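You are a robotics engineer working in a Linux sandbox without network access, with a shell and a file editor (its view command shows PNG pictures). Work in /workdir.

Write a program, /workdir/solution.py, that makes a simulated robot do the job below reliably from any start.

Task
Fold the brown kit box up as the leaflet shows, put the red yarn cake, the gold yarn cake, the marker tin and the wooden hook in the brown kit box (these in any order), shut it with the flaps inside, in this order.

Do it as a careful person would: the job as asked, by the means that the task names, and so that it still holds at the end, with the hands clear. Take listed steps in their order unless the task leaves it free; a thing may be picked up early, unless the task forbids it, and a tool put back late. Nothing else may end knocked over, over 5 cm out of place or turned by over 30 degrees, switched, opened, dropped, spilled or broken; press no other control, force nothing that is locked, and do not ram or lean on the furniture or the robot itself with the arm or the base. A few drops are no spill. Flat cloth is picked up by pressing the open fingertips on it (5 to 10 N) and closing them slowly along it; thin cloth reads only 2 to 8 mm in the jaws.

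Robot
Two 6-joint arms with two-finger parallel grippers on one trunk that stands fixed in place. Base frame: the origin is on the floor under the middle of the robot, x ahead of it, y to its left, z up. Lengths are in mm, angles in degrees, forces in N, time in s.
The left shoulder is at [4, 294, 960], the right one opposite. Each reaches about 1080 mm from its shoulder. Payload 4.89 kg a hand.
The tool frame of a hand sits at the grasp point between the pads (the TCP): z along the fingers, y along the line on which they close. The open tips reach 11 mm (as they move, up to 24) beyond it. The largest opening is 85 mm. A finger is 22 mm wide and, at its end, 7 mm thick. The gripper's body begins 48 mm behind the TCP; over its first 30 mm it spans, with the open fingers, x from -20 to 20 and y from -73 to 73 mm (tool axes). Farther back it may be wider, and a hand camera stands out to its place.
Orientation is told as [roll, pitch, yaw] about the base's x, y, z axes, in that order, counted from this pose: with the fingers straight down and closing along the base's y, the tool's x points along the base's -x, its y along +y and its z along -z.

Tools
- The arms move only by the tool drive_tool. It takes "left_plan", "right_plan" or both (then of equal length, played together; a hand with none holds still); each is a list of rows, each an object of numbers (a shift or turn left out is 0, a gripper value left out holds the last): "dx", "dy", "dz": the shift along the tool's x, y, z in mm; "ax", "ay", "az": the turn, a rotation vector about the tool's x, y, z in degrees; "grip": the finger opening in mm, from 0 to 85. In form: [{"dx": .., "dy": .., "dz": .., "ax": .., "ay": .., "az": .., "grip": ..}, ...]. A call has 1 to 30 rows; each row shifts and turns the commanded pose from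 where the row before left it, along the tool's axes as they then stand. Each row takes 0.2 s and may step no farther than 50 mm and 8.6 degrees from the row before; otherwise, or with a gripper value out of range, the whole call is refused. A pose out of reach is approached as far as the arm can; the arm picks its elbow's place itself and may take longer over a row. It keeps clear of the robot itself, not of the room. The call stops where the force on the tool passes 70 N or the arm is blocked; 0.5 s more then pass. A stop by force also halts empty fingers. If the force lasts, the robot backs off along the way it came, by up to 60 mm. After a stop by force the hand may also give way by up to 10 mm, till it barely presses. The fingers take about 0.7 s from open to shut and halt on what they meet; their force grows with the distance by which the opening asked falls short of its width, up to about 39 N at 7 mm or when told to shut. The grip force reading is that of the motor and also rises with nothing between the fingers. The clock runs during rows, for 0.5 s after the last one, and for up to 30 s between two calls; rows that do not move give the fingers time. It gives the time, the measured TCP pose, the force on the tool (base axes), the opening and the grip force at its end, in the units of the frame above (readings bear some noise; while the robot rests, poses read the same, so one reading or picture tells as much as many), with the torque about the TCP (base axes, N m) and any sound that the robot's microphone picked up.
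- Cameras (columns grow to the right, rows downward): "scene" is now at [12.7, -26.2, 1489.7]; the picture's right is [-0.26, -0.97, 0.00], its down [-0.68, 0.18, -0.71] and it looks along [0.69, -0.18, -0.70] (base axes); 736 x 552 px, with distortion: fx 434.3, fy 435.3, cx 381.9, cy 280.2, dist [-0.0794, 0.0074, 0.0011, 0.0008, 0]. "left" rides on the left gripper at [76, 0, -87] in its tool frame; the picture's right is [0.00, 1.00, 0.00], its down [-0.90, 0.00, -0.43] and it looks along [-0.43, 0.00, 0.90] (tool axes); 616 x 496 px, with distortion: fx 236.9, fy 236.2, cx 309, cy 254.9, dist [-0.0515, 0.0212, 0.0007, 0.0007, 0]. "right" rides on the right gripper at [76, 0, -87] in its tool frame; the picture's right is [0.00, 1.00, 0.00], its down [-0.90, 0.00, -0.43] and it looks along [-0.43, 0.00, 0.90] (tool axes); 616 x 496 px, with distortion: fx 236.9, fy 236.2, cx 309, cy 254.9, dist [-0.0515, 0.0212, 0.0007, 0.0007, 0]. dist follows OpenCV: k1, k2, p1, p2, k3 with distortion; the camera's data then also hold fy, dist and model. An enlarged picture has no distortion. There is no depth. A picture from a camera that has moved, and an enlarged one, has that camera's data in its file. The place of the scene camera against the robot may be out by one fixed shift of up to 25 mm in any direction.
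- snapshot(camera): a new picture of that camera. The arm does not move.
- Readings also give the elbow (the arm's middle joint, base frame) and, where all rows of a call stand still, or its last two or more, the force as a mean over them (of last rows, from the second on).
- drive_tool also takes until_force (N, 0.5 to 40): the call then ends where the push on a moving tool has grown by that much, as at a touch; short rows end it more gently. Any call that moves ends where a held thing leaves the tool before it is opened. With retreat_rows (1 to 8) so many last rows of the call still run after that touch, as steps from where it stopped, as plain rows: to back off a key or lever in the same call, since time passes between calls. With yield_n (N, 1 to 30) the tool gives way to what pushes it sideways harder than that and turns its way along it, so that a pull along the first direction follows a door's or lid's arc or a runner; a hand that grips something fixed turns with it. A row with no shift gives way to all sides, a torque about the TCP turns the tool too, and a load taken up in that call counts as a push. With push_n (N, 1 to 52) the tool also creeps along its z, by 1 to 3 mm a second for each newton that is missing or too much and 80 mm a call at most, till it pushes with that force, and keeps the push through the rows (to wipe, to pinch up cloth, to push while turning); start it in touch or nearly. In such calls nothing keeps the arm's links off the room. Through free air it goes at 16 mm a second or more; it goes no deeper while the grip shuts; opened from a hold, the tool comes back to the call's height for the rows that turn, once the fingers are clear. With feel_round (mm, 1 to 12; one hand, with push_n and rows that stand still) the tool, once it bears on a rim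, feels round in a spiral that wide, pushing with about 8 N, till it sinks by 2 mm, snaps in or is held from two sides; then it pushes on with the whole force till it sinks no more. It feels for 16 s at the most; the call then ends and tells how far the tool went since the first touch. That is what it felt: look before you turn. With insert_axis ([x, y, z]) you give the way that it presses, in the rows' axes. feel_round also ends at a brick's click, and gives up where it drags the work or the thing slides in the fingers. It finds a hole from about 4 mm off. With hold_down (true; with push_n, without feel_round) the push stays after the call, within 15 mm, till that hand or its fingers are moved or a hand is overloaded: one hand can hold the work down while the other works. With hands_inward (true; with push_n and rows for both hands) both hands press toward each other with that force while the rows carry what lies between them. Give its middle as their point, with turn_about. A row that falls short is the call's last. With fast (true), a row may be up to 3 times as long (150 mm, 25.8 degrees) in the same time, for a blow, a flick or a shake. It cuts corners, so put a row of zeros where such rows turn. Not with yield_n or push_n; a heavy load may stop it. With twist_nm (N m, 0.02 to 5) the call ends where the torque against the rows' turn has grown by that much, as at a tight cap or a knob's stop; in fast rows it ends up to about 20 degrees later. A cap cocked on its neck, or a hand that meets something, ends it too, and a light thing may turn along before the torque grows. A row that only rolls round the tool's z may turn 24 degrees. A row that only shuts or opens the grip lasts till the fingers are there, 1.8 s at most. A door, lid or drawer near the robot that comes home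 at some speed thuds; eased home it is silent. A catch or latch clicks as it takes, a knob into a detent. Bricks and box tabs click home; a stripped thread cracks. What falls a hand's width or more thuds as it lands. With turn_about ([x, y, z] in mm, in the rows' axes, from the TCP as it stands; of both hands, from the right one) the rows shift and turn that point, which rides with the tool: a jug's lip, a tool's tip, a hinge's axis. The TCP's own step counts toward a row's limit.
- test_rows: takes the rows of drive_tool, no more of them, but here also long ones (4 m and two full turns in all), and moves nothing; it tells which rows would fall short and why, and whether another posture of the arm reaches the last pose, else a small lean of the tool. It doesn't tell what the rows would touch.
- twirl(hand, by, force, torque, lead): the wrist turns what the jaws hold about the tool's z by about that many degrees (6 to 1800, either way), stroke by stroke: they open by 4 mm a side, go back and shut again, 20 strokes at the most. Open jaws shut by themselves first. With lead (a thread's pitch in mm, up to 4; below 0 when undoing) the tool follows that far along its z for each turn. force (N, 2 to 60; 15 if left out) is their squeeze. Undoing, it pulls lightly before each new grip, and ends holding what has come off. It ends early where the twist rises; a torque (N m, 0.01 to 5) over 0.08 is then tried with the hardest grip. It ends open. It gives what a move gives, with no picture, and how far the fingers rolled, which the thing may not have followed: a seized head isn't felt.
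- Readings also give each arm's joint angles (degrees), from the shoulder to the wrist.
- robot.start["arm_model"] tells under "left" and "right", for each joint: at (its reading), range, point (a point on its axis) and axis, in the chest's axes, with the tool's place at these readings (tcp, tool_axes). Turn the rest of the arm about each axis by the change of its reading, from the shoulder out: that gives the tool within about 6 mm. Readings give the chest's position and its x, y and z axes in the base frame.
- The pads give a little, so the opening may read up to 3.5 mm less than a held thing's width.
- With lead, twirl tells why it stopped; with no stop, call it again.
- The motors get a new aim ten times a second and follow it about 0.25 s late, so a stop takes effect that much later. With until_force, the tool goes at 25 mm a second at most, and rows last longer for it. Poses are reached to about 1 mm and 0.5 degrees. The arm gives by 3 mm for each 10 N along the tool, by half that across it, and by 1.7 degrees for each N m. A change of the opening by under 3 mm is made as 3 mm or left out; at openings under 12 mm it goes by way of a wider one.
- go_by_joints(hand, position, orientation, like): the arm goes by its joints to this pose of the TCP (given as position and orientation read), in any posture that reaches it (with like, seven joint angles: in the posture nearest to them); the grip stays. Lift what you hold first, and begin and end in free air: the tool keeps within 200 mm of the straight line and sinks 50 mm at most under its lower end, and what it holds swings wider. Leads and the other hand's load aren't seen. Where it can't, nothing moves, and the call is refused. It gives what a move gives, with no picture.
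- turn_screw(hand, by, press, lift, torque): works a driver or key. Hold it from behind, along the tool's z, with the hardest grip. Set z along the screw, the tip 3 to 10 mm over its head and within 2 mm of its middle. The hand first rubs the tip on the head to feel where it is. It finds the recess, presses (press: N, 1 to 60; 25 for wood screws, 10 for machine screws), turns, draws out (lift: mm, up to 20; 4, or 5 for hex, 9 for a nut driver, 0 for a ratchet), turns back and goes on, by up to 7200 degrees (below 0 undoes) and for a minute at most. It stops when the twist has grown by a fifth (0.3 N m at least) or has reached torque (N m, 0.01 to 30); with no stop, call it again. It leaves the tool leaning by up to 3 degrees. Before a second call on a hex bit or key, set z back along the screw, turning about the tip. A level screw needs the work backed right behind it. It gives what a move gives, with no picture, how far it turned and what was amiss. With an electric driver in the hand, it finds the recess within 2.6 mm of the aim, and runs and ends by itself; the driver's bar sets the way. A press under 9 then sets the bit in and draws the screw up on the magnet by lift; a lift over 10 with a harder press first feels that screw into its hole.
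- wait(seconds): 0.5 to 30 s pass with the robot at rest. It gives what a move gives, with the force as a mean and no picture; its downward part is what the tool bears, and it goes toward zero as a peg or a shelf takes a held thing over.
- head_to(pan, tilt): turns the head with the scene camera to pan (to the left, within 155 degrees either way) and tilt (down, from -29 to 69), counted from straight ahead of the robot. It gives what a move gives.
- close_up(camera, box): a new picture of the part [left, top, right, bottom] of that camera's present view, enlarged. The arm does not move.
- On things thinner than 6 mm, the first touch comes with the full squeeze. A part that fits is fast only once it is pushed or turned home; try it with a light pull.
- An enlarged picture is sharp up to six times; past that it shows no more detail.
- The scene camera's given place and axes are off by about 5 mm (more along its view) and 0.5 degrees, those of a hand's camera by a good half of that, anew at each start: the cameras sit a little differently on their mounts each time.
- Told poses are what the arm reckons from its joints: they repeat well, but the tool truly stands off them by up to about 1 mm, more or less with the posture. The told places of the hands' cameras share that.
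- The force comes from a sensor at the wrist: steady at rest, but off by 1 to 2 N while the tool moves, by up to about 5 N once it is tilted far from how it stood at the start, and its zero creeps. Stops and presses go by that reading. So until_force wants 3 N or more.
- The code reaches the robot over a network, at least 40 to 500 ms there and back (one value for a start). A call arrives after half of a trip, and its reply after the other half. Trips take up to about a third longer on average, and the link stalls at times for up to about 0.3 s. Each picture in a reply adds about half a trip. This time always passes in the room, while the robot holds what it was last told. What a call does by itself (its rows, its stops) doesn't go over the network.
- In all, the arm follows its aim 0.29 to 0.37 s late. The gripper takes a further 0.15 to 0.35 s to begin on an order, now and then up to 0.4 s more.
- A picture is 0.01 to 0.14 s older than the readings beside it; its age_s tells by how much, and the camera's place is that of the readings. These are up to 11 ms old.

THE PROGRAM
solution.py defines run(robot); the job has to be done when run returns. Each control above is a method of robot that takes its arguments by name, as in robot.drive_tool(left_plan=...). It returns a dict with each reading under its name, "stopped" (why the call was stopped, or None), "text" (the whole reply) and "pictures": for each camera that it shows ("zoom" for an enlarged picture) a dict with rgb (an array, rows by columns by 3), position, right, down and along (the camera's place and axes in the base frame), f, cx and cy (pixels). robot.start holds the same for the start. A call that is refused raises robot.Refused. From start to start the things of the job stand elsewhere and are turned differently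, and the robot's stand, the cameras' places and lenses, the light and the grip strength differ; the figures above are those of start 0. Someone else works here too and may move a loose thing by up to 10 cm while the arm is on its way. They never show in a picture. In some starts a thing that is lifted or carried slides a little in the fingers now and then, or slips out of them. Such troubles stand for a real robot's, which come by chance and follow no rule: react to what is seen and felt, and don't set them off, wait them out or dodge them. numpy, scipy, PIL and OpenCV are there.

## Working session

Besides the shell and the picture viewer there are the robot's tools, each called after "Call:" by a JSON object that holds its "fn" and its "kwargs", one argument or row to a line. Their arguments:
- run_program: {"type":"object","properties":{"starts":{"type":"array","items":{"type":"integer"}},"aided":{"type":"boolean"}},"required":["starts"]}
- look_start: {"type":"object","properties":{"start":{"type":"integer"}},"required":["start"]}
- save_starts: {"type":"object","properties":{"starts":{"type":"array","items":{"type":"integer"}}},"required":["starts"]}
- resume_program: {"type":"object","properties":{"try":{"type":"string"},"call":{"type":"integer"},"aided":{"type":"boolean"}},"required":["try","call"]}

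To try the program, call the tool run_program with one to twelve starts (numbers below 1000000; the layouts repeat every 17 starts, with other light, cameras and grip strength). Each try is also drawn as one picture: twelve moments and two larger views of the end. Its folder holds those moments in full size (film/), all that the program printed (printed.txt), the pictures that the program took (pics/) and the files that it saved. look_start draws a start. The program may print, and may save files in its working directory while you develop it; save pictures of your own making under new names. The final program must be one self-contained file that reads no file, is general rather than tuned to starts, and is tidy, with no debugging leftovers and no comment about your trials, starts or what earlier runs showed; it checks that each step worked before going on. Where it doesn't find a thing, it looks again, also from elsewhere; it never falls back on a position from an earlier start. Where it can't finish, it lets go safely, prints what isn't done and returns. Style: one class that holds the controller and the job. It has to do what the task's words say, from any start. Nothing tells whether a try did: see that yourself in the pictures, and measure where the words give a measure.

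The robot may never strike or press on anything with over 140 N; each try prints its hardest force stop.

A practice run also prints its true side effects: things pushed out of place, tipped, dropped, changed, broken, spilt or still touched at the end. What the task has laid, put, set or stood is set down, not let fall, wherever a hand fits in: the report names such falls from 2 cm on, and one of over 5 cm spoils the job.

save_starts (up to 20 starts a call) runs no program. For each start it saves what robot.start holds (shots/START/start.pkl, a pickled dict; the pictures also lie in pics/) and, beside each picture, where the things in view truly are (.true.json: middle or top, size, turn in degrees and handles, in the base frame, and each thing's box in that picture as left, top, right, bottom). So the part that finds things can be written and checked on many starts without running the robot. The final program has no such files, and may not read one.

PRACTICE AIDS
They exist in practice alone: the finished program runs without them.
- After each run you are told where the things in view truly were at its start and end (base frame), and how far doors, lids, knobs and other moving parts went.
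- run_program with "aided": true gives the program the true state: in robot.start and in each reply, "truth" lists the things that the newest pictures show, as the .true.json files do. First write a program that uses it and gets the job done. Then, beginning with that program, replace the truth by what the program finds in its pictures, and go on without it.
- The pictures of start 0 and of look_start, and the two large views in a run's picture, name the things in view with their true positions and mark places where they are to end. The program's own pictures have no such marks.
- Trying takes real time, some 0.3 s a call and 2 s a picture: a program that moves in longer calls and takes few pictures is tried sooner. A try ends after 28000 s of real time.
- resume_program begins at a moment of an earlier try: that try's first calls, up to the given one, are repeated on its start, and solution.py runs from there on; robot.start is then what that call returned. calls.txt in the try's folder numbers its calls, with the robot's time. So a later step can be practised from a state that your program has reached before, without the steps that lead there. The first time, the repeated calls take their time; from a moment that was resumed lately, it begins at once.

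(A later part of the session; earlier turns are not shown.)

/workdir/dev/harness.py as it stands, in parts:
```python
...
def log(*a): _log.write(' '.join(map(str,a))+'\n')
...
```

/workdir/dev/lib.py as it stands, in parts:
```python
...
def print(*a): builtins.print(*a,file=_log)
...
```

```bash
cd /workdir; ./pr | sed -n '/== red/,/== gold/p' | cut -c1-170 | grep -v "picture\|wait" | head -80; ./sm 62
```

```text
== red call 307 t=714 LS=90 LF=90 LB=92 RS=90 RF=90 RB=92 IW=85 WT=94 FW=89 FL=61 LW=99 RW=99 LID=6 BW=42
308 rest<locate R[-334.1 -622.5 236.8] F[0.2 0.5 0.7]
 FIT 0.92 place[671.9 59. -0.5] moved[0.1 0.1 0.] err[-1.1 -1. 0.5]
310 look_into_box<find_item R[-1. -10.5 121.7] F[0.1 0.7 0.9] g85
 SPOT right red yarn cake 
313 rest<table_views R[-335.9 -622.5 236.3] F[0.7 0.6 0.6]
 SPOT scene red yarn cake [662.2 -74.] box[-8.5 -133.1] h-2 err[7.2 -1.]
315 hover<find_item R[-8.1 -134. 142.5] F[0.5 0.9 0.9] g85
 SPOT right red yarn cake [656.8 -70.] box[-14. -129.1] h7 err[1.8 3.]
318 settle<pick R[-14.1 -131. 73.8] F[0.5 0.8 1.2] g69
319 settle<pick R[-13.8 -128.9 77.] F[0.1 0.6 0.9] g69
 SPOT right red yarn cake [656.2 -79.4] box[-14.5 -138.5] h-79 err[1.2 -6.4]
322 settle<pick R[-14.7 -138.1 77.4] F[0.5 0.6 1.] g69
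323 settle<pick R[-14.7 -137.8 76.3] F[0.4 0.7 1.] g69
 SPOT right red yarn cake [656.9 -78.3] box[-13.7 -137.4] h-38 err[1.9 -5.3]
326 pick<pack R[-14.2 -138.8 16.7] F[0.5 0.8 1.3] g69
327 grip<clasp R[-14.4 -138.9 13.8] F[-0. 1. 2.4] g56
328 grip<clasp R[-14.4 -138.8 13.7] F[0.2 1.1 2.6] g56
SETBACK the red yarn cake was not between the fingers
329 grip<back_off R[-14.2 -138.8 16.7] F[0.3 0.9 1.] g72 cake[-13. -132. 24.]y-1
330 back_off<attempt R[-15. -138.8 47.] F[0.4 0.9 1.3] g72
331 rest<back_off R[-335.3 -620.9 238.4] F[0.1 0.8 1.3]
 FIT 0.91 place[671.9 58.9 -0.6] moved[-0. -0.1 -0.] err[-1.1 -1.1 0.4]
333 look_into_box<find_item R[1.3 -11.8 120.2] F[-0. 1.3 1.2] g85
 SPOT right red yarn cake 
336 rest<table_views R[-337.1 -622.5 237.9] F[0.6 0.7 1.2]
 SPOT scene red yarn cake [664.9 -74.9] box[-5.8 -133.8] h-3 err[6.9 -1.9]
338 hover<find_item R[-6.3 -133.3 145.7] F[-0.1 1. 1.2] g85
 SPOT right red yarn cake [659.8 -70.3] box[-10.9 -129.4] h6 err[1.8 2.7]
341 settle<pick R[-11.6 -129.2 76.1] F[0.2 0.8 1.5] g69
342 settle<pick R[-10.6 -129.2 77.5] F[0.3 0.7 1.2] g69
 SPOT right red yarn cake [658.5 -67.4] box[-12.2 -126.4] h67 err[0.5 5.6]
345 pick<pack R[-10.4 -129.3 17.8] F[-0.3 1.1 1.5] g69
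346 grip<clasp R[-10.4 -129.3 13.7] F[-0. 1. 1.8] g51
347 carry<put R[-10.5 -129.4 57.7] F[-0.3 0.7 0.3] g51 cake[-12. -133. 67.]y-5
348 carry<put R[-14.1 -230.2 57.5] F[-0. 0.7 0.6] g51 cake[-15. -234. 67.]y-5
349 carry<put R[-14. -189.9 56.7] F[0.8 0.9 0.9] g51 cake[-19. -189. 67.]y-80
 FIT 0.91 place[671.9 58.9 -0.5] moved[-0.1 0. 0.] err[-1.1 -1.1 0.5]
351 carry<put R[-13.8 -150.8 57.4] F[0.3 1. 1.] g51 cake[-19. -150. 67.]y-80
352 carry<put R[-13.4 -125. 86.9] F[0.3 1.1 0.9] g51 cake[-19. -124. 97.]y-80
353 carry<put R[-13.6 -15.6 86.5] F[0.4 1. 0.7] g51 cake[-20. -15. 96.]y-80
354 carry<put R[-55.7 -6.6 86.7] F[0.5 1.2 0.8] g51 cake[-61. -6. 96.]y-79
355 put<pack R[-55.1 -6.1 16.8] F[0.2 1.3 2.8] g51 STOP touch cake[-61. -6. 26.]y-80
356 grip<let_go R[-55.1 -6.1 18.7] F[-0. 1.2 1.7] g61
357 let_go<put R[-55. -6.2 88.4] F[0.2 0.9 1.2] g61
358 look_into_box<pack R[-0. -10.1 124.7] F[0.1 1.3 1.2] g85
 SPOT right red yarn cake [612.4 54.6] box[-59.5 -4.9] h-79 err[1.4 -0.4]
== gold call 360 t=817 LS=90 LF=90 LB=92 RS=90 RF=90 RB=92 IW=85 WT=94 FW=89 FL=61 LW=99 RW=99 LID=6 BW=42
--- 6
red: SETBACK the red yarn cake was not between the fingers
== end call 446 t=980 LS=90 LF=90 LB=90 RS=90 RF=90 RB=92 IW=85 WT=94 FW=89 FL=87 LW=99 RW=99 LID=93 BW=89
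```

View /workdir/runs/062_start6/film.png

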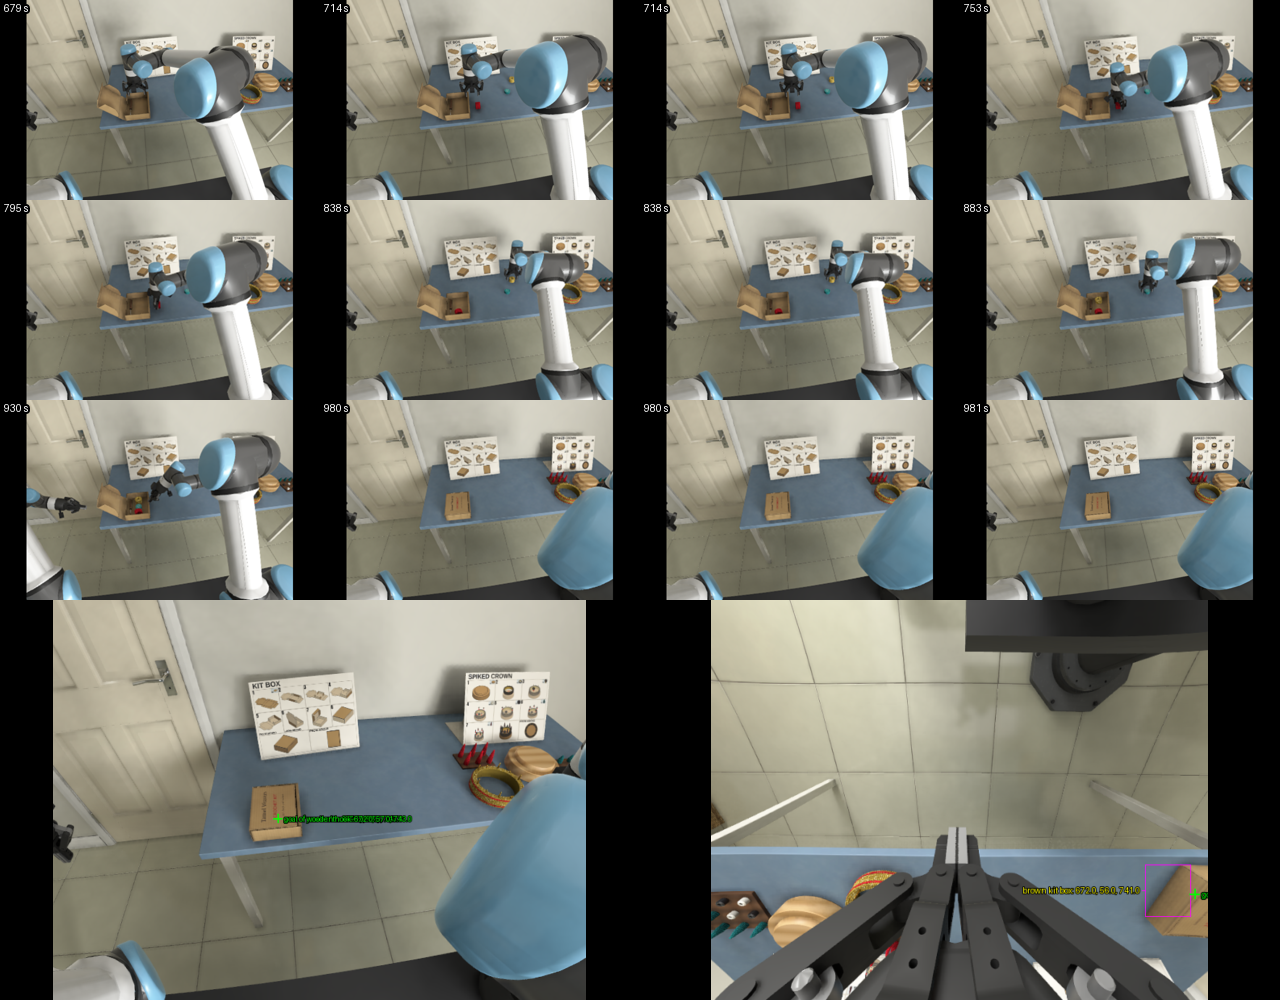

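```bash
cd /workdir; ./mk
```

```text
(no output)
```

Call:
{"fn": "run_program", "kwargs": {
  "starts": [18,19,20,21,22,23,24,25],
  "aided": true
}}

```text
start 18: the program ran to its end; ended at 1018 s after 441 calls; force stops 0; side effects: none; picture: runs/063_start18/film.png
truly, at the start (base frame, mm): brown kit box middle [781.0, -4.0, 741.0], turned 28.0 degrees; yarn cake middle [667.0, -223.0, 756.0], turned -73.0 degrees; brown kit box inside top [780.0, -2.0, 743.0], turned 28.0 degrees; yarn cake middle [881.0, -308.0, 756.0], turned 94.0 degrees; marker tin middle [761.0, -300.0, 749.0], turned -92.0 degrees; wooden hook middle [714.0, -360.0, 748.0], turned 170.0 degrees; brown kit box left lid wing middle [588.0, 123.0, 741.0], turned to 0.0 degrees (shut 90.0, open 0.0); brown kit box left back ear middle [626.0, 29.0, 741.0], turned to 0.0 degrees (shut 90.0, open 0.0); brown kit box lid middle [688.0, 172.0, 741.0], turned to 0.0 degrees (shut 90.0, open 0.0); brown kit box back wall middle [733.0, 87.0, 741.0], turned to -0.0 degrees (shut 90.0, open 0.0); brown kit box lid flap middle [645.0, 254.0, 741.0], turned to 0.0 degrees (shut 90.0, open 0.0); brown kit box left side middle [673.0, -61.0, 741.0], turned to 0.0 degrees (shut 90.0, open 0.0); brown kit box right lid wing middle [785.0, 227.0, 741.0], turned to 0.0 degrees (shut 90.0, open 0.0); brown kit box left front ear middle [721.0, -151.0, 741.0], turned to -0.0 degrees (shut 90.0, open 0.0); brown kit box right back ear middle [841.0, 143.0, 741.0], turned to 0.0 degrees (shut 90.0, open 0.0); crown band middle [686.0, -695.0, 774.0], turned -90.0 degrees
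truly, at the end (base frame, mm): brown kit box middle [672.0, 104.0, 741.0], turned 0.0 degrees; brown kit box inside top [672.0, 106.0, 743.0], turned 0.0 degrees; brown kit box left back ear middle [604.0, 177.0, 767.0], turned to 90.6 degrees (shut 90.0, open 0.0); crown band middle [686.0, -695.0, 774.0], turned -90.0 degrees
truly, parts that move: brown kit box left lid wing turns from 90 (shut) to 0 (open) degrees: 0 at the start, 0 to 172 on the way, 99.6 at the end; brown kit box left back ear turns from 90 (shut) to 0 (open) degrees: 0 at the start, -15.1 to 162.7 on the way, 90.6 at the end; brown kit box lid turns from 90 (shut) to 0 (open) degrees: 0 at the start, -0.2 to 92.3 on the way, 92.3 at the end; brown kit box back wall turns from 90 (shut) to 0 (open) degrees: -0 at the start, -0.2 to 90.6 on the way, 87.6 at the end; brown kit box lid flap turns from 90 (shut) to 0 (open) degrees: 0 at the start, 0 to 110.7 on the way, 87.4 at the end; brown kit box left side turns from 90 (shut) to 0 (open) degrees: 0 at the start, 0 to 141.9 on the way, 89.7 at the end; brown kit box right lid wing turns from 90 (shut) to 0 (open) degrees: 0 at the start, 0 to 171.6 on the way, 99.3 at the end; brown kit box left front ear turns from 90 (shut) to 0 (open) degrees: -0 at the start, -15.2 to 161.5 on the way, 89.6 at the end
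The box is folded, packed and shut.

start 19: the program ran to its end; ended at 824 s after 428 calls; force stops 0; side effects: none; picture: runs/063_start19/film.png
truly, at the start (base frame, mm): brown kit box middle [779.0, -62.0, 741.0], turned 16.0 degrees; yarn cake middle [998.0, -277.0, 756.0], turned 168.0 degrees; brown kit box inside top [778.0, -61.0, 743.0], turned 16.0 degrees; yarn cake middle [820.0, -305.0, 756.0], turned 38.0 degrees; marker tin middle [687.0, -291.0, 749.0], turned -176.0 degrees; wooden hook middle [708.0, -481.0, 748.0], turned -87.0 degrees; brown kit box left lid wing middle [617.0, 102.0, 741.0], turned to 0.0 degrees (shut 90.0, open 0.0); brown kit box left back ear middle [634.0, 3.0, 741.0], turned to 0.0 degrees (shut 90.0, open 0.0); brown kit box lid middle [725.0, 129.0, 741.0], turned to 0.0 degrees (shut 90.0, open 0.0); brown kit box back wall middle [751.0, 36.0, 741.0], turned to -0.0 degrees (shut 90.0, open 0.0); brown kit box left side middle [661.0, -95.0, 741.0], turned to 0.0 degrees (shut 90.0, open 0.0); brown kit box lid flap middle [700.0, 218.0, 741.0], turned to 0.0 degrees (shut 90.0, open 0.0); brown kit box right lid wing middle [831.0, 163.0, 741.0], turned to 0.0 degrees (shut 90.0, open 0.0); brown kit box right back ear middle [869.0, 68.0, 741.0], turned to 0.0 degrees (shut 90.0, open 0.0); brown kit box left front ear middle [689.0, -194.0, 741.0], turned to -0.0 degrees (shut 90.0, open 0.0); brown kit box front wall middle [806.0, -161.0, 741.0], turned to -0.0 degrees (shut 90.0, open 0.0)
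truly, at the end (base frame, mm): brown kit box middle [720.0, 98.0, 741.0], turned 0.0 degrees; brown kit box inside top [720.0, 100.0, 743.0], turned 0.0 degrees
truly, parts that move: brown kit box left lid wing turns from 90 (shut) to 0 (open) degrees: 0 at the start, 0 to 169.6 on the way, 97.2 at the end; brown kit box left back ear turns from 90 (shut) to 0 (open) degrees: 0 at the start, -12.3 to 164.8 on the way, 89.4 at the end; brown kit box lid turns from 90 (shut) to 0 (open) degrees: 0 at the start, -0.2 to 92.9 on the way, 92.9 at the end; brown kit box back wall turns from 90 (shut) to 0 (open) degrees: -0 at the start, -0.7 to 90.5 on the way, 87.6 at the end; brown kit box left side turns from 90 (shut) to 0 (open) degrees: 0 at the start, 0 to 140.6 on the way, 89.5 at the end; brown kit box lid flap turns from 90 (shut) to 0 (open) degrees: 0 at the start, 0 to 109.9 on the way, 86.9 at the end; brown kit box right lid wing turns from 90 (shut) to 0 (open) degrees: 0 at the start, 0 to 172 on the way, 98.5 at the end; brown kit box right back ear turns from 90 (shut) to 0 (open) degrees: 0 at the start, -11.4 to 159 on the way, 89.4 at the end
The box is folded, packed and shut.

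start 20: the program ran to its end; ended at 1019 s after 439 calls; force stops 0; side effects: none; picture: runs/063_start20/film.png
truly, at the start (base frame, mm): brown kit box middle [831.0, -56.0, 741.0], turned 22.0 degrees; yarn cake middle [694.0, -236.0, 756.0], turned 94.0 degrees; brown kit box inside top [830.0, -55.0, 743.0], turned 22.0 degrees; yarn cake middle [867.0, -400.0, 756.0], turned -169.0 degrees; marker tin middle [892.0, -309.0, 749.0], turned 63.0 degrees; wooden hook middle [786.0, -368.0, 748.0], turned 80.0 degrees; brown kit box left lid wing middle [651.0, 89.0, 741.0], turned to 0.0 degrees (shut 90.0, open 0.0); brown kit box left back ear middle [679.0, -8.0, 741.0], turned to 0.0 degrees (shut 90.0, open 0.0); brown kit box lid middle [755.0, 128.0, 741.0], turned to 0.0 degrees (shut 90.0, open 0.0); brown kit box lid flap middle [720.0, 214.0, 741.0], turned to 0.0 degrees (shut 90.0, open 0.0); brown kit box left side middle [718.0, -102.0, 741.0], turned to 0.0 degrees (shut 90.0, open 0.0); brown kit box back wall middle [792.0, 39.0, 741.0], turned to -0.0 degrees (shut 90.0, open 0.0); brown kit box left front ear middle [757.0, -197.0, 741.0], turned to -0.0 degrees (shut 90.0, open 0.0); crown band middle [686.0, -695.0, 774.0], turned -90.0 degrees; brown kit box right lid wing middle [857.0, 174.0, 741.0], turned to 0.0 degrees (shut 90.0, open 0.0); tall spike middle [837.0, -653.0, 780.0], turned 180.0 degrees
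truly, at the end (base frame, mm): brown kit box middle [670.0, 104.0, 741.0], turned -1.0 degrees; brown kit box inside top [670.0, 106.0, 743.0], turned -1.0 degrees; brown kit box left back ear middle [603.0, 178.0, 767.0], turned to 89.4 degrees (shut 90.0, open 0.0); crown band middle [686.0, -695.0, 774.0], turned -90.0 degrees
truly, parts that move: brown kit box left lid wing turns from 90 (shut) to 0 (open) degrees: 0 at the start, 0 to 170.6 on the way, 98.7 at the end; brown kit box left back ear turns from 90 (shut) to 0 (open) degrees: 0 at the start, -16.4 to 162.8 on the way, 89.4 at the end; brown kit box lid turns from 90 (shut) to 0 (open) degrees: 0 at the start, -0.2 to 92.7 on the way, 92.7 at the end; brown kit box lid flap turns from 90 (shut) to 0 (open) degrees: 0 at the start, 0 to 110 on the way, 87 at the end; brown kit box left side turns from 90 (shut) to 0 (open) degrees: 0 at the start, 0 to 142.1 on the way, 89.6 at the end; brown kit box back wall turns from 90 (shut) to 0 (open) degrees: -0 at the start, -0.2 to 90.6 on the way, 87.6 at the end; brown kit box left front ear turns from 90 (shut) to 0 (open) degrees: -0 at the start, -16.4 to 163.7 on the way, 89.6 at the end; brown kit box right lid wing turns from 90 (shut) to 0 (open) degrees: 0 at the start, 0 to 171.5 on the way, 99.3 at the end
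red setback: the red yarn cake was lost from sight
The box is folded, packed and shut.

start 21: the program ran to its end; ended at 916 s after 441 calls; force stops 0; side effects: none; picture: runs/063_start21/film.png
truly, at the start (base frame, mm): brown kit box middle [758.0, -175.0, 741.0], turned 21.0 degrees; yarn cake middle [715.0, -472.0, 756.0], turned 114.0 degrees; brown kit box inside top [757.0, -174.0, 743.0], turned 21.0 degrees; yarn cake middle [656.0, -395.0, 756.0], turned 104.0 degrees; marker tin middle [617.0, -505.0, 749.0], turned 123.0 degrees; wooden hook middle [807.0, -528.0, 748.0], turned -95.0 degrees; brown kit box left lid wing middle [582.0, -25.0, 741.0], turned to 0.0 degrees (shut 90.0, open 0.0); brown kit box left back ear middle [608.0, -123.0, 741.0], turned to 0.0 degrees (shut 90.0, open 0.0); brown kit box lid middle [688.0, 11.0, 741.0], turned to 0.0 degrees (shut 90.0, open 0.0); brown kit box lid flap middle [655.0, 98.0, 741.0], turned to 0.0 degrees (shut 90.0, open 0.0); brown kit box back wall middle [722.0, -80.0, 741.0], turned to -0.0 degrees (shut 90.0, open 0.0); brown kit box left side middle [644.0, -218.0, 741.0], turned to 0.0 degrees (shut 90.0, open 0.0); brown kit box right lid wing middle [791.0, 54.0, 741.0], turned to 0.0 degrees (shut 90.0, open 0.0); brown kit box left front ear middle [680.0, -314.0, 741.0], turned to -0.0 degrees (shut 90.0, open 0.0); brown kit box right back ear middle [836.0, -37.0, 741.0], turned to 0.0 degrees (shut 90.0, open 0.0)
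truly, at the end (base frame, mm): brown kit box middle [672.0, 5.0, 741.0], turned -1.0 degrees; brown kit box inside top [672.0, 7.0, 743.0], turned -1.0 degrees
truly, parts that move: brown kit box left lid wing turns from 90 (shut) to 0 (open) degrees: 0 at the start, 0 to 172 on the way, 99 at the end; brown kit box left back ear turns from 90 (shut) to 0 (open) degrees: 0 at the start, -14.5 to 162.7 on the way, 89.4 at the end; brown kit box lid turns from 90 (shut) to 0 (open) degrees: 0 at the start, -0.2 to 92.6 on the way, 92.6 at the end; brown kit box lid flap turns from 90 (shut) to 0 (open) degrees: 0 at the start, 0 to 111.1 on the way, 87.1 at the end; brown kit box back wall turns from 90 (shut) to 0 (open) degrees: -0 at the start, -1 to 90.5 on the way, 87.6 at the end; brown kit box left side turns from 90 (shut) to 0 (open) degrees: 0 at the start, 0 to 141.6 on the way, 89.3 at the end; brown kit box right lid wing turns from 90 (shut) to 0 (open) degrees: 0 at the start, 0 to 171.5 on the way, 98.5 at the end; brown kit box left front ear turns from 90 (shut) to 0 (open) degrees: -0 at the start, -14.5 to 162.8 on the way, 89.6 at the end
The box is folded, packed and shut.

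start 22: the program ran to its end; ended at 864 s after 442 calls; force stops 0; side effects: none; picture: runs/063_start22/film.png
truly, at the start (base frame, mm): brown kit box middle [712.0, -63.0, 741.0], turned -29.0 degrees; yarn cake middle [938.0, -337.0, 756.0], turned 137.0 degrees; brown kit box inside top [713.0, -62.0, 743.0], turned -29.0 degrees; yarn cake middle [637.0, -393.0, 756.0], turned 40.0 degrees; marker tin middle [921.0, -228.0, 749.0], turned -149.0 degrees; wooden hook middle [754.0, -343.0, 748.0], turned -19.0 degrees; crown band middle [686.0, -645.0, 774.0], turned -90.0 degrees; brown kit box left back ear middle [655.0, 85.0, 741.0], turned to 0.0 degrees (shut 90.0, open 0.0); brown kit box left side middle [606.0, -3.0, 741.0], turned to 0.0 degrees (shut 90.0, open 0.0); tall spike middle [837.0, -603.0, 780.0], turned 180.0 degrees; brown kit box left front ear middle [556.0, -93.0, 741.0], turned to -0.0 degrees (shut 90.0, open 0.0); brown kit box left lid wing middle [714.0, 168.0, 741.0], turned to 0.0 degrees (shut 90.0, open 0.0); tall spike middle [837.0, -655.0, 780.0], turned 180.0 degrees; tall spike middle [889.0, -603.0, 780.0], turned 180.0 degrees; brown kit box back wall middle [762.0, 26.0, 741.0], turned to -0.0 degrees (shut 90.0, open 0.0); brown kit box inner wall middle [634.0, -202.0, 741.0], turned to -0.0 degrees (shut 90.0, open 0.0)
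truly, at the end (base frame, mm): brown kit box middle [670.0, 156.0, 741.0], turned -1.0 degrees; brown kit box inside top [670.0, 157.0, 743.0], turned -1.0 degrees; brown kit box left back ear middle [603.0, 230.0, 767.0], turned to 89.7 degrees (shut 90.0, open 0.0); brown kit box left lid wing middle [581.0, 161.0, 772.0], turned to 98.0 degrees (shut 90.0, open 0.0); brown kit box back wall middle [671.0, 233.0, 767.0], turned to 87.6 degrees (shut 90.0, open 0.0); brown kit box left side middle [573.0, 157.0, 767.0], turned to 89.7 degrees (shut 90.0, open 0.0); crown band middle [686.0, -645.0, 774.0], turned -90.0 degrees
truly, parts that move: brown kit box left back ear turns from 90 (shut) to 0 (open) degrees: 0 at the start, -14.9 to 163.9 on the way, 89.7 at the end; brown kit box left side turns from 90 (shut) to 0 (open) degrees: 0 at the start, -0.1 to 141.8 on the way, 89.7 at the end; brown kit box left front ear turns from 90 (shut) to 0 (open) degrees: -0 at the start, -14.9 to 162.1 on the way, 89.6 at the end; brown kit box left lid wing turns from 90 (shut) to 0 (open) degrees: 0 at the start, 0 to 171.3 on the way, 98 at the end; brown kit box back wall turns from 90 (shut) to 0 (open) degrees: -0 at the start, -0.4 to 90.5 on the way, 87.6 at the end; brown kit box inner wall turns from 90 (shut) to 0 (open) degrees: -0 at the start, -0 to 108.7 on the way, 85.5 at the end; brown kit box right front ear turns from 90 (shut) to 0 (open) degrees: -0 at the start, -12.8 to 161.4 on the way, 89.6 at the end; brown kit box wall top turns from 90 (shut) to 0 (open) degrees: -0 at the start, -0.1 to 98.8 on the way, 93.7 at the end
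The box is folded, packed and shut.

start 23: the program ran to its end; ended at 843 s after 447 calls; force stops 0; side effects: none; picture: runs/063_start23/film.png
truly, at the start (base frame, mm): brown kit box middle [768.0, -53.0, 741.0], turned -4.0 degrees; yarn cake middle [612.0, -308.0, 756.0], turned -72.0 degrees; brown kit box inside top [768.0, -51.0, 743.0], turned -4.0 degrees; yarn cake middle [903.0, -374.0, 756.0], turned 109.0 degrees; marker tin middle [777.0, -304.0, 749.0], turned -22.0 degrees; wooden hook middle [745.0, -465.0, 748.0], turned 100.0 degrees; brown kit box left back ear middle [652.0, 57.0, 741.0], turned to 0.0 degrees (shut 90.0, open 0.0); brown kit box left side middle [646.0, -45.0, 741.0], turned to 0.0 degrees (shut 90.0, open 0.0); brown kit box left lid wing middle [669.0, 156.0, 741.0], turned to 0.0 degrees (shut 90.0, open 0.0); brown kit box back wall middle [774.0, 49.0, 741.0], turned to -0.0 degrees (shut 90.0, open 0.0); brown kit box left front ear middle [640.0, -147.0, 741.0], turned to -0.0 degrees (shut 90.0, open 0.0); brown kit box lid middle [780.0, 146.0, 741.0], turned to 0.0 degrees (shut 90.0, open 0.0); crown band middle [686.0, -745.0, 774.0], turned -90.0 degrees; brown kit box lid flap middle [786.0, 239.0, 741.0], turned to 0.0 degrees (shut 90.0, open 0.0); brown kit box front wall middle [761.0, -155.0, 741.0], turned to -0.0 degrees (shut 90.0, open 0.0); brown kit box wall top middle [759.0, -184.0, 741.0], turned to -0.0 degrees (shut 90.0, open 0.0)
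truly, at the end (base frame, mm): brown kit box middle [671.0, 58.0, 741.0], turned -1.0 degrees; brown kit box inside top [671.0, 60.0, 743.0], turned -1.0 degrees
truly, parts that move: brown kit box left back ear turns from 90 (shut) to 0 (open) degrees: 0 at the start, -13.4 to 162.5 on the way, 91.3 at the end; brown kit box left side turns from 90 (shut) to 0 (open) degrees: 0 at the start, 0 to 141 on the way, 89.2 at the end; brown kit box left lid wing turns from 90 (shut) to 0 (open) degrees: 0 at the start, 0 to 172 on the way, 98.5 at the end; brown kit box back wall turns from 90 (shut) to 0 (open) degrees: -0 at the start, -0.6 to 90.5 on the way, 87.7 at the end; brown kit box left front ear turns from 90 (shut) to 0 (open) degrees: -0 at the start, -13.4 to 162 on the way, 89.6 at the end; brown kit box lid turns from 90 (shut) to 0 (open) degrees: 0 at the start, -0.2 to 92.2 on the way, 92.2 at the end; brown kit box lid flap turns from 90 (shut) to 0 (open) degrees: 0 at the start, 0 to 111.2 on the way, 87.5 at the end; brown kit box front wall turns from 90 (shut) to 0 (open) degrees: -0 at the start, -0 to 92.5 on the way, 89.4 at the end
fold_sides setback: the far side did not come up
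The box is folded, packed and shut.

start 24: the program ran to its end; ended at 895 s after 465 calls; force stops 0; side effects: none; picture: runs/063_start24/film.png
truly, at the start (base frame, mm): brown kit box middle [756.0, -63.0, 741.0], turned -24.0 degrees; yarn cake middle [777.0, -493.0, 756.0], turned 155.0 degrees; brown kit box inside top [756.0, -62.0, 743.0], turned -24.0 degrees; yarn cake middle [807.0, -337.0, 756.0], turned 25.0 degrees; marker tin middle [674.0, -321.0, 749.0], turned 159.0 degrees; wooden hook middle [903.0, -429.0, 748.0], turned -71.0 degrees; brown kit box left side middle [644.0, -14.0, 741.0], turned to 0.0 degrees (shut 90.0, open 0.0); brown kit box left back ear middle [685.0, 79.0, 741.0], turned to 0.0 degrees (shut 90.0, open 0.0); brown kit box left front ear middle [603.0, -108.0, 741.0], turned to -0.0 degrees (shut 90.0, open 0.0); brown kit box left lid wing middle [736.0, 167.0, 741.0], turned to 0.0 degrees (shut 90.0, open 0.0); brown kit box back wall middle [797.0, 30.0, 741.0], turned to -0.0 degrees (shut 90.0, open 0.0); brown kit box front wall middle [714.0, -157.0, 741.0], turned to -0.0 degrees (shut 90.0, open 0.0); crown band middle [736.0, -695.0, 774.0], turned -90.0 degrees; brown kit box wall top middle [703.0, -183.0, 741.0], turned to -0.0 degrees (shut 90.0, open 0.0); brown kit box inner wall middle [691.0, -209.0, 741.0], turned to -0.0 degrees (shut 90.0, open 0.0); brown kit box lid middle [836.0, 119.0, 741.0], turned to 0.0 degrees (shut 90.0, open 0.0)
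truly, at the end (base frame, mm): brown kit box middle [722.0, 105.0, 741.0], turned 0.0 degrees; brown kit box inside top [722.0, 107.0, 743.0], turned 0.0 degrees
truly, parts that move: brown kit box left side turns from 90 (shut) to 0 (open) degrees: 0 at the start, 0 to 141.1 on the way, 89.8 at the end; brown kit box left back ear turns from 90 (shut) to 0 (open) degrees: 0 at the start, -13.6 to 163.9 on the way, 89.5 at the end; brown kit box left front ear turns from 90 (shut) to 0 (open) degrees: -0 at the start, -13.6 to 162.5 on the way, 89.6 at the end; brown kit box left lid wing turns from 90 (shut) to 0 (open) degrees: 0 at the start, 0 to 171.2 on the way, 98.1 at the end; brown kit box back wall turns from 90 (shut) to 0 (open) degrees: -0 at the start, -1.1 to 90.5 on the way, 87.6 at the end; brown kit box front wall turns from 90 (shut) to 0 (open) degrees: -0 at the start, -0.1 to 92.3 on the way, 89.5 at the end; brown kit box wall top turns from 90 (shut) to 0 (open) degrees: -0 at the start, -0.1 to 97.7 on the way, 93.8 at the end; brown kit box inner wall turns from 90 (shut) to 0 (open) degrees: -0 at the start, -0 to 109.4 on the way, 85.4 at the end
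fold_sides setback: the far side did not come up
The box is folded, packed and shut.

start 25: the program ran to its end; ended at 1027 s after 449 calls; force stops 0; side effects: none; picture: runs/063_start25/film.png
truly, at the start (base frame, mm): brown kit box middle [787.0, -94.0, 741.0], turned -2.0 degrees; yarn cake middle [690.0, -488.0, 756.0], turned -102.0 degrees; brown kit box inside top [787.0, -92.0, 743.0], turned -2.0 degrees; yarn cake middle [699.0, -349.0, 756.0], turned 90.0 degrees; marker tin middle [886.0, -425.0, 749.0], turned -83.0 degrees; wooden hook middle [806.0, -506.0, 748.0], turned -83.0 degrees; brown kit box left back ear middle [669.0, 12.0, 741.0], turned to 0.0 degrees (shut 90.0, open 0.0); brown kit box left lid wing middle [682.0, 112.0, 741.0], turned to 0.0 degrees (shut 90.0, open 0.0); brown kit box left side middle [665.0, -90.0, 741.0], turned to 0.0 degrees (shut 90.0, open 0.0); brown kit box back wall middle [790.0, 8.0, 741.0], turned to -0.0 degrees (shut 90.0, open 0.0); brown kit box lid middle [793.0, 105.0, 741.0], turned to 0.0 degrees (shut 90.0, open 0.0); brown kit box lid flap middle [796.0, 198.0, 741.0], turned to 0.0 degrees (shut 90.0, open 0.0); brown kit box left front ear middle [662.0, -192.0, 741.0], turned to -0.0 degrees (shut 90.0, open 0.0); brown kit box right back ear middle [912.0, 4.0, 741.0], turned to 0.0 degrees (shut 90.0, open 0.0); brown kit box right lid wing middle [905.0, 105.0, 741.0], turned to 0.0 degrees (shut 90.0, open 0.0); brown kit box front wall middle [784.0, -196.0, 741.0], turned to -0.0 degrees (shut 90.0, open 0.0)
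truly, at the end (base frame, mm): brown kit box middle [721.0, 55.0, 741.0], turned 0.0 degrees; brown kit box inside top [721.0, 57.0, 743.0], turned 0.0 degrees
truly, parts that move: brown kit box left back ear turns from 90 (shut) to 0 (open) degrees: 0 at the start, -16.1 to 161.6 on the way, 89.4 at the end; brown kit box left lid wing turns from 90 (shut) to 0 (open) degrees: 0 at the start, 0 to 171.8 on the way, 98.9 at the end; brown kit box left side turns from 90 (shut) to 0 (open) degrees: 0 at the start, -0.1 to 142 on the way, 89.3 at the end; brown kit box back wall turns from 90 (shut) to 0 (open) degrees: -0 at the start, -0.7 to 90.5 on the way, 87.8 at the end; brown kit box lid turns from 90 (shut) to 0 (open) degrees: 0 at the start, -0.2 to 92.3 on the way, 92.3 at the end; brown kit box lid flap turns from 90 (shut) to 0 (open) degrees: 0 at the start, 0 to 110.6 on the way, 87.4 at the end; brown kit box left front ear turns from 90 (shut) to 0 (open) degrees: -0 at the start, -16.1 to 161.9 on the way, 89.6 at the end; brown kit box right back ear turns from 90 (shut) to 0 (open) degrees: 0 at the start, -10 to 162.3 on the way, 89.4 at the end
fold_sides setback: the far side did not come up
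The box is folded, packed and shut.
```

```bash
cd /workdir; ./sm 63; for s in 23 24 25; do ./pr 63_$s | sed -n '/== fold_sides/,/== fold_back/p' | grep -B26 -A3 SETBACK | cut -c1-150 | grep -v "picture\|FIT" | tail -22; echo; done
```

```text
--- 18
== end call 441 t=1017 LS=88 LF=91 LB=91 RS=88 RF=91 RB=92 IW=85 WT=94 FW=89 FL=87 LW=100 RW=100 LID=92 BW=89
--- 19
== end call 428 t=824 LS=89 LF=90 LB=89 RS=89 RF=90 RB=89 IW=86 WT=93 FW=90 FL=87 LW=97 RW=99 LID=92 BW=87
--- 20
red: SETBACK the red yarn cake was lost from sight
== end call 439 t=1018 LS=90 LF=90 LB=90 RS=90 RF=90 RB=90 IW=87 WT=92 FW=90 FL=87 LW=99 RW=100 LID=93 BW=86
--- 21
== end call 441 t=916 LS=89 LF=90 LB=90 RS=89 RF=91 RB=90 IW=89 WT=90 FW=90 FL=87 LW=100 RW=99 LID=93 BW=87
--- 22
== end call 442 t=864 LS=90 LF=90 LB=90 RS=89 RF=91 RB=90 IW=85 WT=94 FW=90 FL=87 LW=98 RW=99 LID=92 BW=89
--- 23
fold_sides: SETBACK the far side did not come up
== end call 447 t=843 LS=88 LF=90 LB=93 RS=88 RF=90 RB=91 IW=89 WT=90 FW=90 FL=88 LW=99 RW=98 LID=92 BW=88
--- 24
fold_sides: SETBACK the far side did not come up
== end call 465 t=895 LS=89 LF=90 LB=90 RS=89 RF=90 RB=90 IW=85 WT=94 FW=90 FL=87 LW=98 RW=99 LID=92 BW=88
--- 25
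fold_sides: SETBACK the far side did not come up
== end call 449 t=1026 LS=89 LF=90 LB=90 RS=89 RF=90 RB=90 IW=89 WT=90 FW=90 FL=88 LW=99 RW=100 LID=92 BW=86
78 break_crease<fold_up L[-159. -0.6 67.9] F[0. -0.4 -0.5] LS=31
79 approach<bend L[-163.6 -1.1 92.2] F[-0.3 0.4 -0.3]
80 settle<approach L[-162.7 -1.6 7.2] F[0.8 -0.5 0.1]
81 settle<approach L[-162.3 0.4 7.7] F[0.4 -0.4 0.1]
82 bend<fold_up L[-77.6 -0. 28.2] F[-7.4 0.5 6.9] LS=140 LF=-9 LB=-9
83 steady_force<bend wait L[-5.9 -0.1 5.2] R[2.4 -0.9 34.7] LF=-13 LB=-13
84 bend<fold_up L[-141.5 0.4 29.1] F[0.8 0.2 0.3] LS=81 LF=-1 LB=-1
85 steady_force<bend wait L[0.5 0.1 0.4] R[1.6 -1.2 35.]
86 rest<locate L[-278.2 416.1 236.] F[-0.4 -0.7 -0.3]
88 approach<touch_down L[165.9 0.4 89.6] F[0.3 0.2 0.6]
89 settle<approach L[165.7 0.8 7.3] F[0. -0.1 0.4]
90 settle<approach L[166.4 0.9 7.7] F[-0.3 -0.4 0.1]
91 touch_down<break_crease L[166.5 0.5 0.6] F[-0.7 0.4 1.8] STOP touch
92 break_crease<fold_up L[161.1 0.1 1.] F[0.8 -0.9 1.8]
93 push<break_crease L[158. 0.1 1.1] F[13.1 -0.3 0.7]
94 push<break_crease L[148. 0. 25.8] F[0. -0.5 -0.1] RS=3
95 break_crease<fold_up L[126.8 -0.9 45.5] F[-0.1 -0.5 0.3]
96 break_crease<fold_up L[156.3 -0.6 67.1] F[0.8 -0.5 -0.1]
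SETBACK the far side did not come up
97 back_off<attempt L[156.3 -0.7 96.6] F[-0.3 -0.7 -0.3]
98 rest<back_off L[-281.7 413.6 235.] F[0.3 -0.3 -0.1]
99 back_off<attempt R[-3.3 -35.2 21.4] F[0.4 0.2 0.6]

91 break_crease<fold_up L[-158.2 0.4 67.3] F[-0.5 -0.6 -0.9] LS=31
92 approach<bend L[-164.7 0.6 92.3] F[-1. -0.4 -0.3]
93 settle<approach L[-163.7 0.6 7.8] F[-1.3 0.1 -0.2]
94 settle<approach L[-162.3 0.1 6.9] F[-0.9 0.3 -0.6]
95 bend<fold_up L[-76.7 -0.3 28.] F[-8. 0.5 7.3] LS=140 LF=-8 LB=-8
96 steady_force<bend wait L[-5.8 0.2 5.7] R[-0.6 -3.3 33.8] LS=141 LF=-14 LB=-14
97 bend<fold_up L[-141.8 -0. 29.1] F[-0.6 0.1 -0.4] LS=81 LF=-1 LB=-1
98 steady_force<bend wait L[-0.5 0.1 -0.6] R[-0.9 -3.3 34.4]
99 rest<locate L[-324.2 370.2 236.2] F[-0.8 -0.5 -0.3]
101 approach<touch_down L[165.5 -0.8 91.2] F[-1.2 0.6 -0.1]
102 settle<approach L[165. -0.9 7.7] F[-0.2 0.8 -0.7]
103 settle<approach L[166.9 -0.1 8.5] F[-0.8 0.6 -0.8]
104 touch_down<break_crease L[166.9 0.5 1.5] F[-1. 0.9 1.] STOP touch
105 break_crease<fold_up L[160.6 -0.4 1.4] F[1.2 0.6 1.4]
106 push<break_crease L[159.1 0.3 1.7] F[9.7 -0.8 0.4]
107 push<break_crease L[152.6 0.6 26.] F[8.3 0.4 -0.2] RS=29
108 break_crease<fold_up L[127.8 -0.4 46.3] F[-0.3 0.3 -1.] RS=17
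109 break_crease<fold_up L[158.1 -0.4 65.6] F[-0.1 0.8 -0.9]
SETBACK the far side did not come up
110 back_off<attempt L[158.1 0.3 96.9] F[-0.5 0.5 -0.9]
111 rest<back_off L[-326.6 367.8 235.] F[-0.9 0.4 -0.7]
112 back_off<attempt R[-2.4 -36.3 20.4] F[-1.7 -2.5 0.4]

78 break_crease<fold_up L[-158.2 0.3 68.9] F[0.6 0. 0.7] LS=32
79 approach<bend L[-163.4 -0.2 92.] F[0.8 0.6 0.5]
80 settle<approach L[-161.9 -0. 8.3] F[0.9 0.1 -0.4]
81 settle<approach L[-162.2 -0.2 7.2] F[0.8 0.5 0.1]
82 bend<fold_up L[-77.8 -0.4 27.6] F[-8.2 1. 8.] LS=140 LF=-10 LB=-10
83 steady_force<bend wait L[-5.9 0.7 6.3] R[1.4 1.6 33.4] LS=142 LF=-16 LB=-16
84 bend<fold_up L[-141.5 0.2 28.3] F[0.4 0.2 -0.1] LS=82 LF=-4 LB=-4
85 steady_force<bend wait L[0.4 0.1 -0.1] R[0.6 1.4 33.7]
86 rest<locate L[-320.4 422.5 236.7] F[0.1 -0.1 0.9]
88 approach<touch_down L[165.6 0.9 89.6] F[0.7 0.4 0.4]
89 settle<approach L[165.4 1. 6.4] F[1.2 1.1 -0.2]
90 settle<approach L[166.2 -0. 8.3] F[0.7 0.6 0.2]
91 touch_down<break_crease L[165.9 0.1 1.2] F[1.3 1.2 1.9] STOP touch
92 break_crease<fold_up L[161.7 0.4 1.3] F[0.6 0.7 1.1]
93 push<break_crease L[157.9 0.8 1.1] F[11. 1.5 0.3]
94 push<break_crease L[148.1 0.5 26.4] F[0.2 1.3 0.] RS=4
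95 break_crease<fold_up L[127.5 0.1 46.6] F[0.7 0.5 0.3]
96 break_crease<fold_up L[157. 0.7 66.7] F[0.3 1. 0.2]
SETBACK the far side did not come up
97 back_off<attempt L[157.1 0.1 96.5] F[-0. 0.5 0.1]
98 rest<back_off L[-321.8 422.1 236.8] F[0.9 0.9 -0.1]
99 back_off<attempt R[-2.7 -35.8 21.1] F[0.3 1.4 -0.5]
```

```bash
cd /workdir; python3 - <<'EOF'
import glob,re
for d in sorted(glob.glob('runs/0[456]*')):
    if int(d[5:8])<46: continue
    L=open(d+'/log.txt').read().split('\n'); o=''
    for i,l in enumerate(L):
        if 'touch_down<break_crease' in l:
            g=lambda l:[float(x) for x in re.findall(r'-?\d+\.\d*',l)[:6]]
            t,a,b,c,e=[g(x) for x in L[i:i+5]]; ok='SETBACK' not in L[i+6]
            if abs(t[1])>50: o+=' wing'+('ok' if ok else 'BAD'); continue
            o+=f"\n   {'ok ' if ok else 'BAD'} touch z{t[2]} Fz{t[5]} | z{a[2]} Fz{a[5]} | u{b[0]} z{b[2]} N{b[3]} Fz{b[5]} | u{c[0]} z{c[2]} N{c[3]} Fz{c[5]} {L[i+3].split(']')[-1]} | N{e[3]} {L[i+4].split(']')[-1]}"
    if o: print(d[5:],o.replace('\n','',1))
EOF
```

```text
046_start0    ok  touch z1.4 Fz1.8 | z1.4 Fz2.9 | u158.3 z1.5 N10.2 Fz1.2 | u152.0 z26.0 N8.0 Fz-1.2  RS=29 | N0.4  RS=23
   ok  touch z1.6 Fz1.3 | z1.4 Fz1.1 | u156.3 z2.8 N8.2 Fz1.9 | u141.0 z26.0 N3.6 Fz-1.3  RS=53 | N4.1  RS=74 wingok
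046_start2    ok  touch z1.1 Fz2.3 | z1.1 Fz3.3 | u157.4 z1.5 N14.1 Fz1.8 | u150.9 z26.2 N8.2 Fz-0.4  RS=29 | N4.6  RS=65 wingok
046_start3    ok  touch z1.1 Fz1.5 | z1.0 Fz0.0 | u159.2 z1.7 N12.8 Fz-0.1 | u152.5 z26.7 N8.3 Fz-0.7  RS=30 | N5.5  RS=65 wingok
046_start4    ok  touch z1.5 Fz1.7 | z1.7 Fz1.5 | u157.4 z1.5 N12.7 Fz1.2 | u150.7 z26.3 N7.1 Fz-0.8  RS=29 | N4.8  RS=64 wingok
049_start5    ok  touch z1.3 Fz1.9 | z1.1 Fz1.1 | u159.2 z1.1 N10.8 Fz1.4 | u152.6 z26.0 N8.7 Fz0.4  RS=30 | N5.0  RS=65 wingok
049_start6    ok  touch z1.3 Fz1.7 | z1.5 Fz1.0 | u158.2 z1.7 N12.3 Fz0.6 | u151.8 z26.7 N9.3 Fz0.4  RS=30 | N6.1  RS=63 wingok
049_start7    BAD touch z1.3 Fz1.2 | z1.1 Fz2.0 | u159.4 z1.3 N11.8 Fz0.9 | u152.6 z26.6 N8.6 Fz-0.2  RS=30 | N-0.6  RS=24
   ok  touch z1.1 Fz1.8 | z1.1 Fz2.6 | u157.3 z3.0 N10.3 Fz3.6 | u140.2 z25.3 N2.5 Fz-0.7  RS=57 | N1.8  RS=76 wingok
049_start8    ok  touch z1.4 Fz1.7 | z1.1 Fz2.9 | u159.6 z1.4 N11.7 Fz1.0 | u152.5 z26.7 N8.7 Fz0.4  RS=30 | N5.1  RS=65 wingok
056_start10    BAD touch z1.7 Fz2.0 | z1.4 Fz3.0 | u158.9 z2.0 N10.4 Fz1.8 | u148.5 z25.9 N-0.8 Fz0.4  RS=4 | N-0.8 
   ok  touch z1.8 Fz1.0 | z1.8 Fz3.5 | u159.6 z1.8 N10.9 Fz1.5 | u150.9 z27.4 N7.4 Fz0.5  RS=35 | N3.6  RS=66 wingok
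056_start15    ok  touch z1.0 Fz2.4 | z1.0 Fz2.9 | u159.7 z1.3 N11.3 Fz1.6 | u153.0 z25.4 N8.6 Fz0.0  RS=29 | N5.6  RS=64 wingok
056_start9    ok  touch z1.0 Fz2.1 | z1.2 Fz3.8 | u158.6 z1.1 N12.1 Fz2.0 | u151.7 z26.4 N7.6 Fz0.4  RS=30 | N4.8  RS=64 wingok
060_start11    ok  touch z1.6 Fz1.1 | z1.6 Fz2.5 | u158.7 z1.6 N11.2 Fz0.3 | u151.9 z26.2 N8.4 Fz-1.5  RS=29 | N5.4  RS=65 wingok
060_start12    ok  touch z1.4 Fz1.4 | z1.5 Fz2.1 | u159.9 z1.7 N11.4 Fz1.3 | u153.5 z26.0 N7.8 Fz-0.7  RS=29 | N5.3  RS=65 wingok
060_start13    ok  touch z0.9 Fz1.3 | z0.7 Fz2.3 | u158.6 z0.8 N10.9 Fz0.5 | u151.8 z25.2 N9.3 Fz-0.5  RS=29 | N6.1  RS=64 wingok
060_start14    ok  touch z0.5 Fz2.1 | z0.5 Fz3.3 | u158.7 z0.8 N10.1 Fz0.9 | u152.1 z25.5 N9.2 Fz-0.2  RS=29 | N5.6  RS=64 wingok
060_start16    ok  touch z1.3 Fz1.7 | z1.1 Fz1.3 | u158.9 z1.4 N10.8 Fz0.2 | u152.5 z25.9 N8.0 Fz-1.6  RS=29 | N5.9  RS=65 wingok
060_start17    ok  touch z1.3 Fz1.8 | z0.9 Fz4.0 | u158.8 z1.5 N11.0 Fz2.6 | u151.4 z26.9 N9.7 Fz0.7  RS=30 | N7.2  RS=61 wingok
063_start18    ok  touch z1.1 Fz2.2 | z0.9 Fz3.3 | u158.7 z1.2 N9.7 Fz1.0 | u151.9 z25.3 N9.4 Fz0.3  RS=28 | N5.9  RS=64 wingok
063_start19    ok  touch z1.1 Fz1.5 | z1.1 Fz3.1 | u160.4 z1.2 N10.7 Fz1.8 | u153.8 z25.4 N8.8 Fz-0.4  RS=29 | N5.7  RS=64 wingok
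063_start20    ok  touch z1.2 Fz2.1 | z1.2 Fz2.8 | u159.1 z1.4 N10.7 Fz2.1 | u152.0 z26.3 N9.3 Fz-0.2  RS=30 | N6.0  RS=64 wingok
063_start21    ok  touch z1.4 Fz1.8 | z1.4 Fz1.0 | u157.8 z1.7 N10.0 Fz1.2 | u150.6 z27.2 N8.9 Fz0.2  RS=31 | N4.5  RS=65 wingok
063_start22    ok  touch z1.0 Fz1.1 | z1.0 Fz2.6 | u158.9 z1.2 N11.1 Fz0.1 | u152.5 z26.1 N8.5 Fz-0.8  RS=29 | N5.3  RS=64 wingok
063_start23    BAD touch z0.6 Fz1.8 | z1.0 Fz1.8 | u158.0 z1.1 N13.1 Fz0.7 | u148.0 z25.8 N0.0 Fz-0.1  RS=3 | N-0.1 
   ok  touch z0.8 Fz1.5 | z0.8 Fz1.4 | u158.3 z1.2 N10.5 Fz1.9 | u150.7 z26.1 N7.8 Fz-0.2  RS=33 | N4.4  RS=66 wingok
063_start24    BAD touch z1.5 Fz1.0 | z1.4 Fz1.4 | u159.1 z1.7 N9.7 Fz0.4 | u152.6 z26.0 N8.3 Fz-0.2  RS=29 | N-0.3  RS=17
   ok  touch z1.3 Fz1.1 | z1.4 Fz1.7 | u158.7 z2.5 N12.7 Fz2.8 | u144.2 z25.3 N4.4 Fz-1.7  RS=49 | N2.7  RS=72 wingok
063_start25    BAD touch z1.2 Fz1.9 | z1.3 Fz1.1 | u157.9 z1.1 N11.0 Fz0.3 | u148.1 z26.4 N0.2 Fz0.0  RS=4 | N0.7 
   ok  touch z1.2 Fz1.6 | z1.2 Fz1.9 | u158.8 z1.6 N11.6 Fz1.0 | u151.1 z25.5 N6.6 Fz-0.4  RS=33 | N4.4  RS=68 wingok
```

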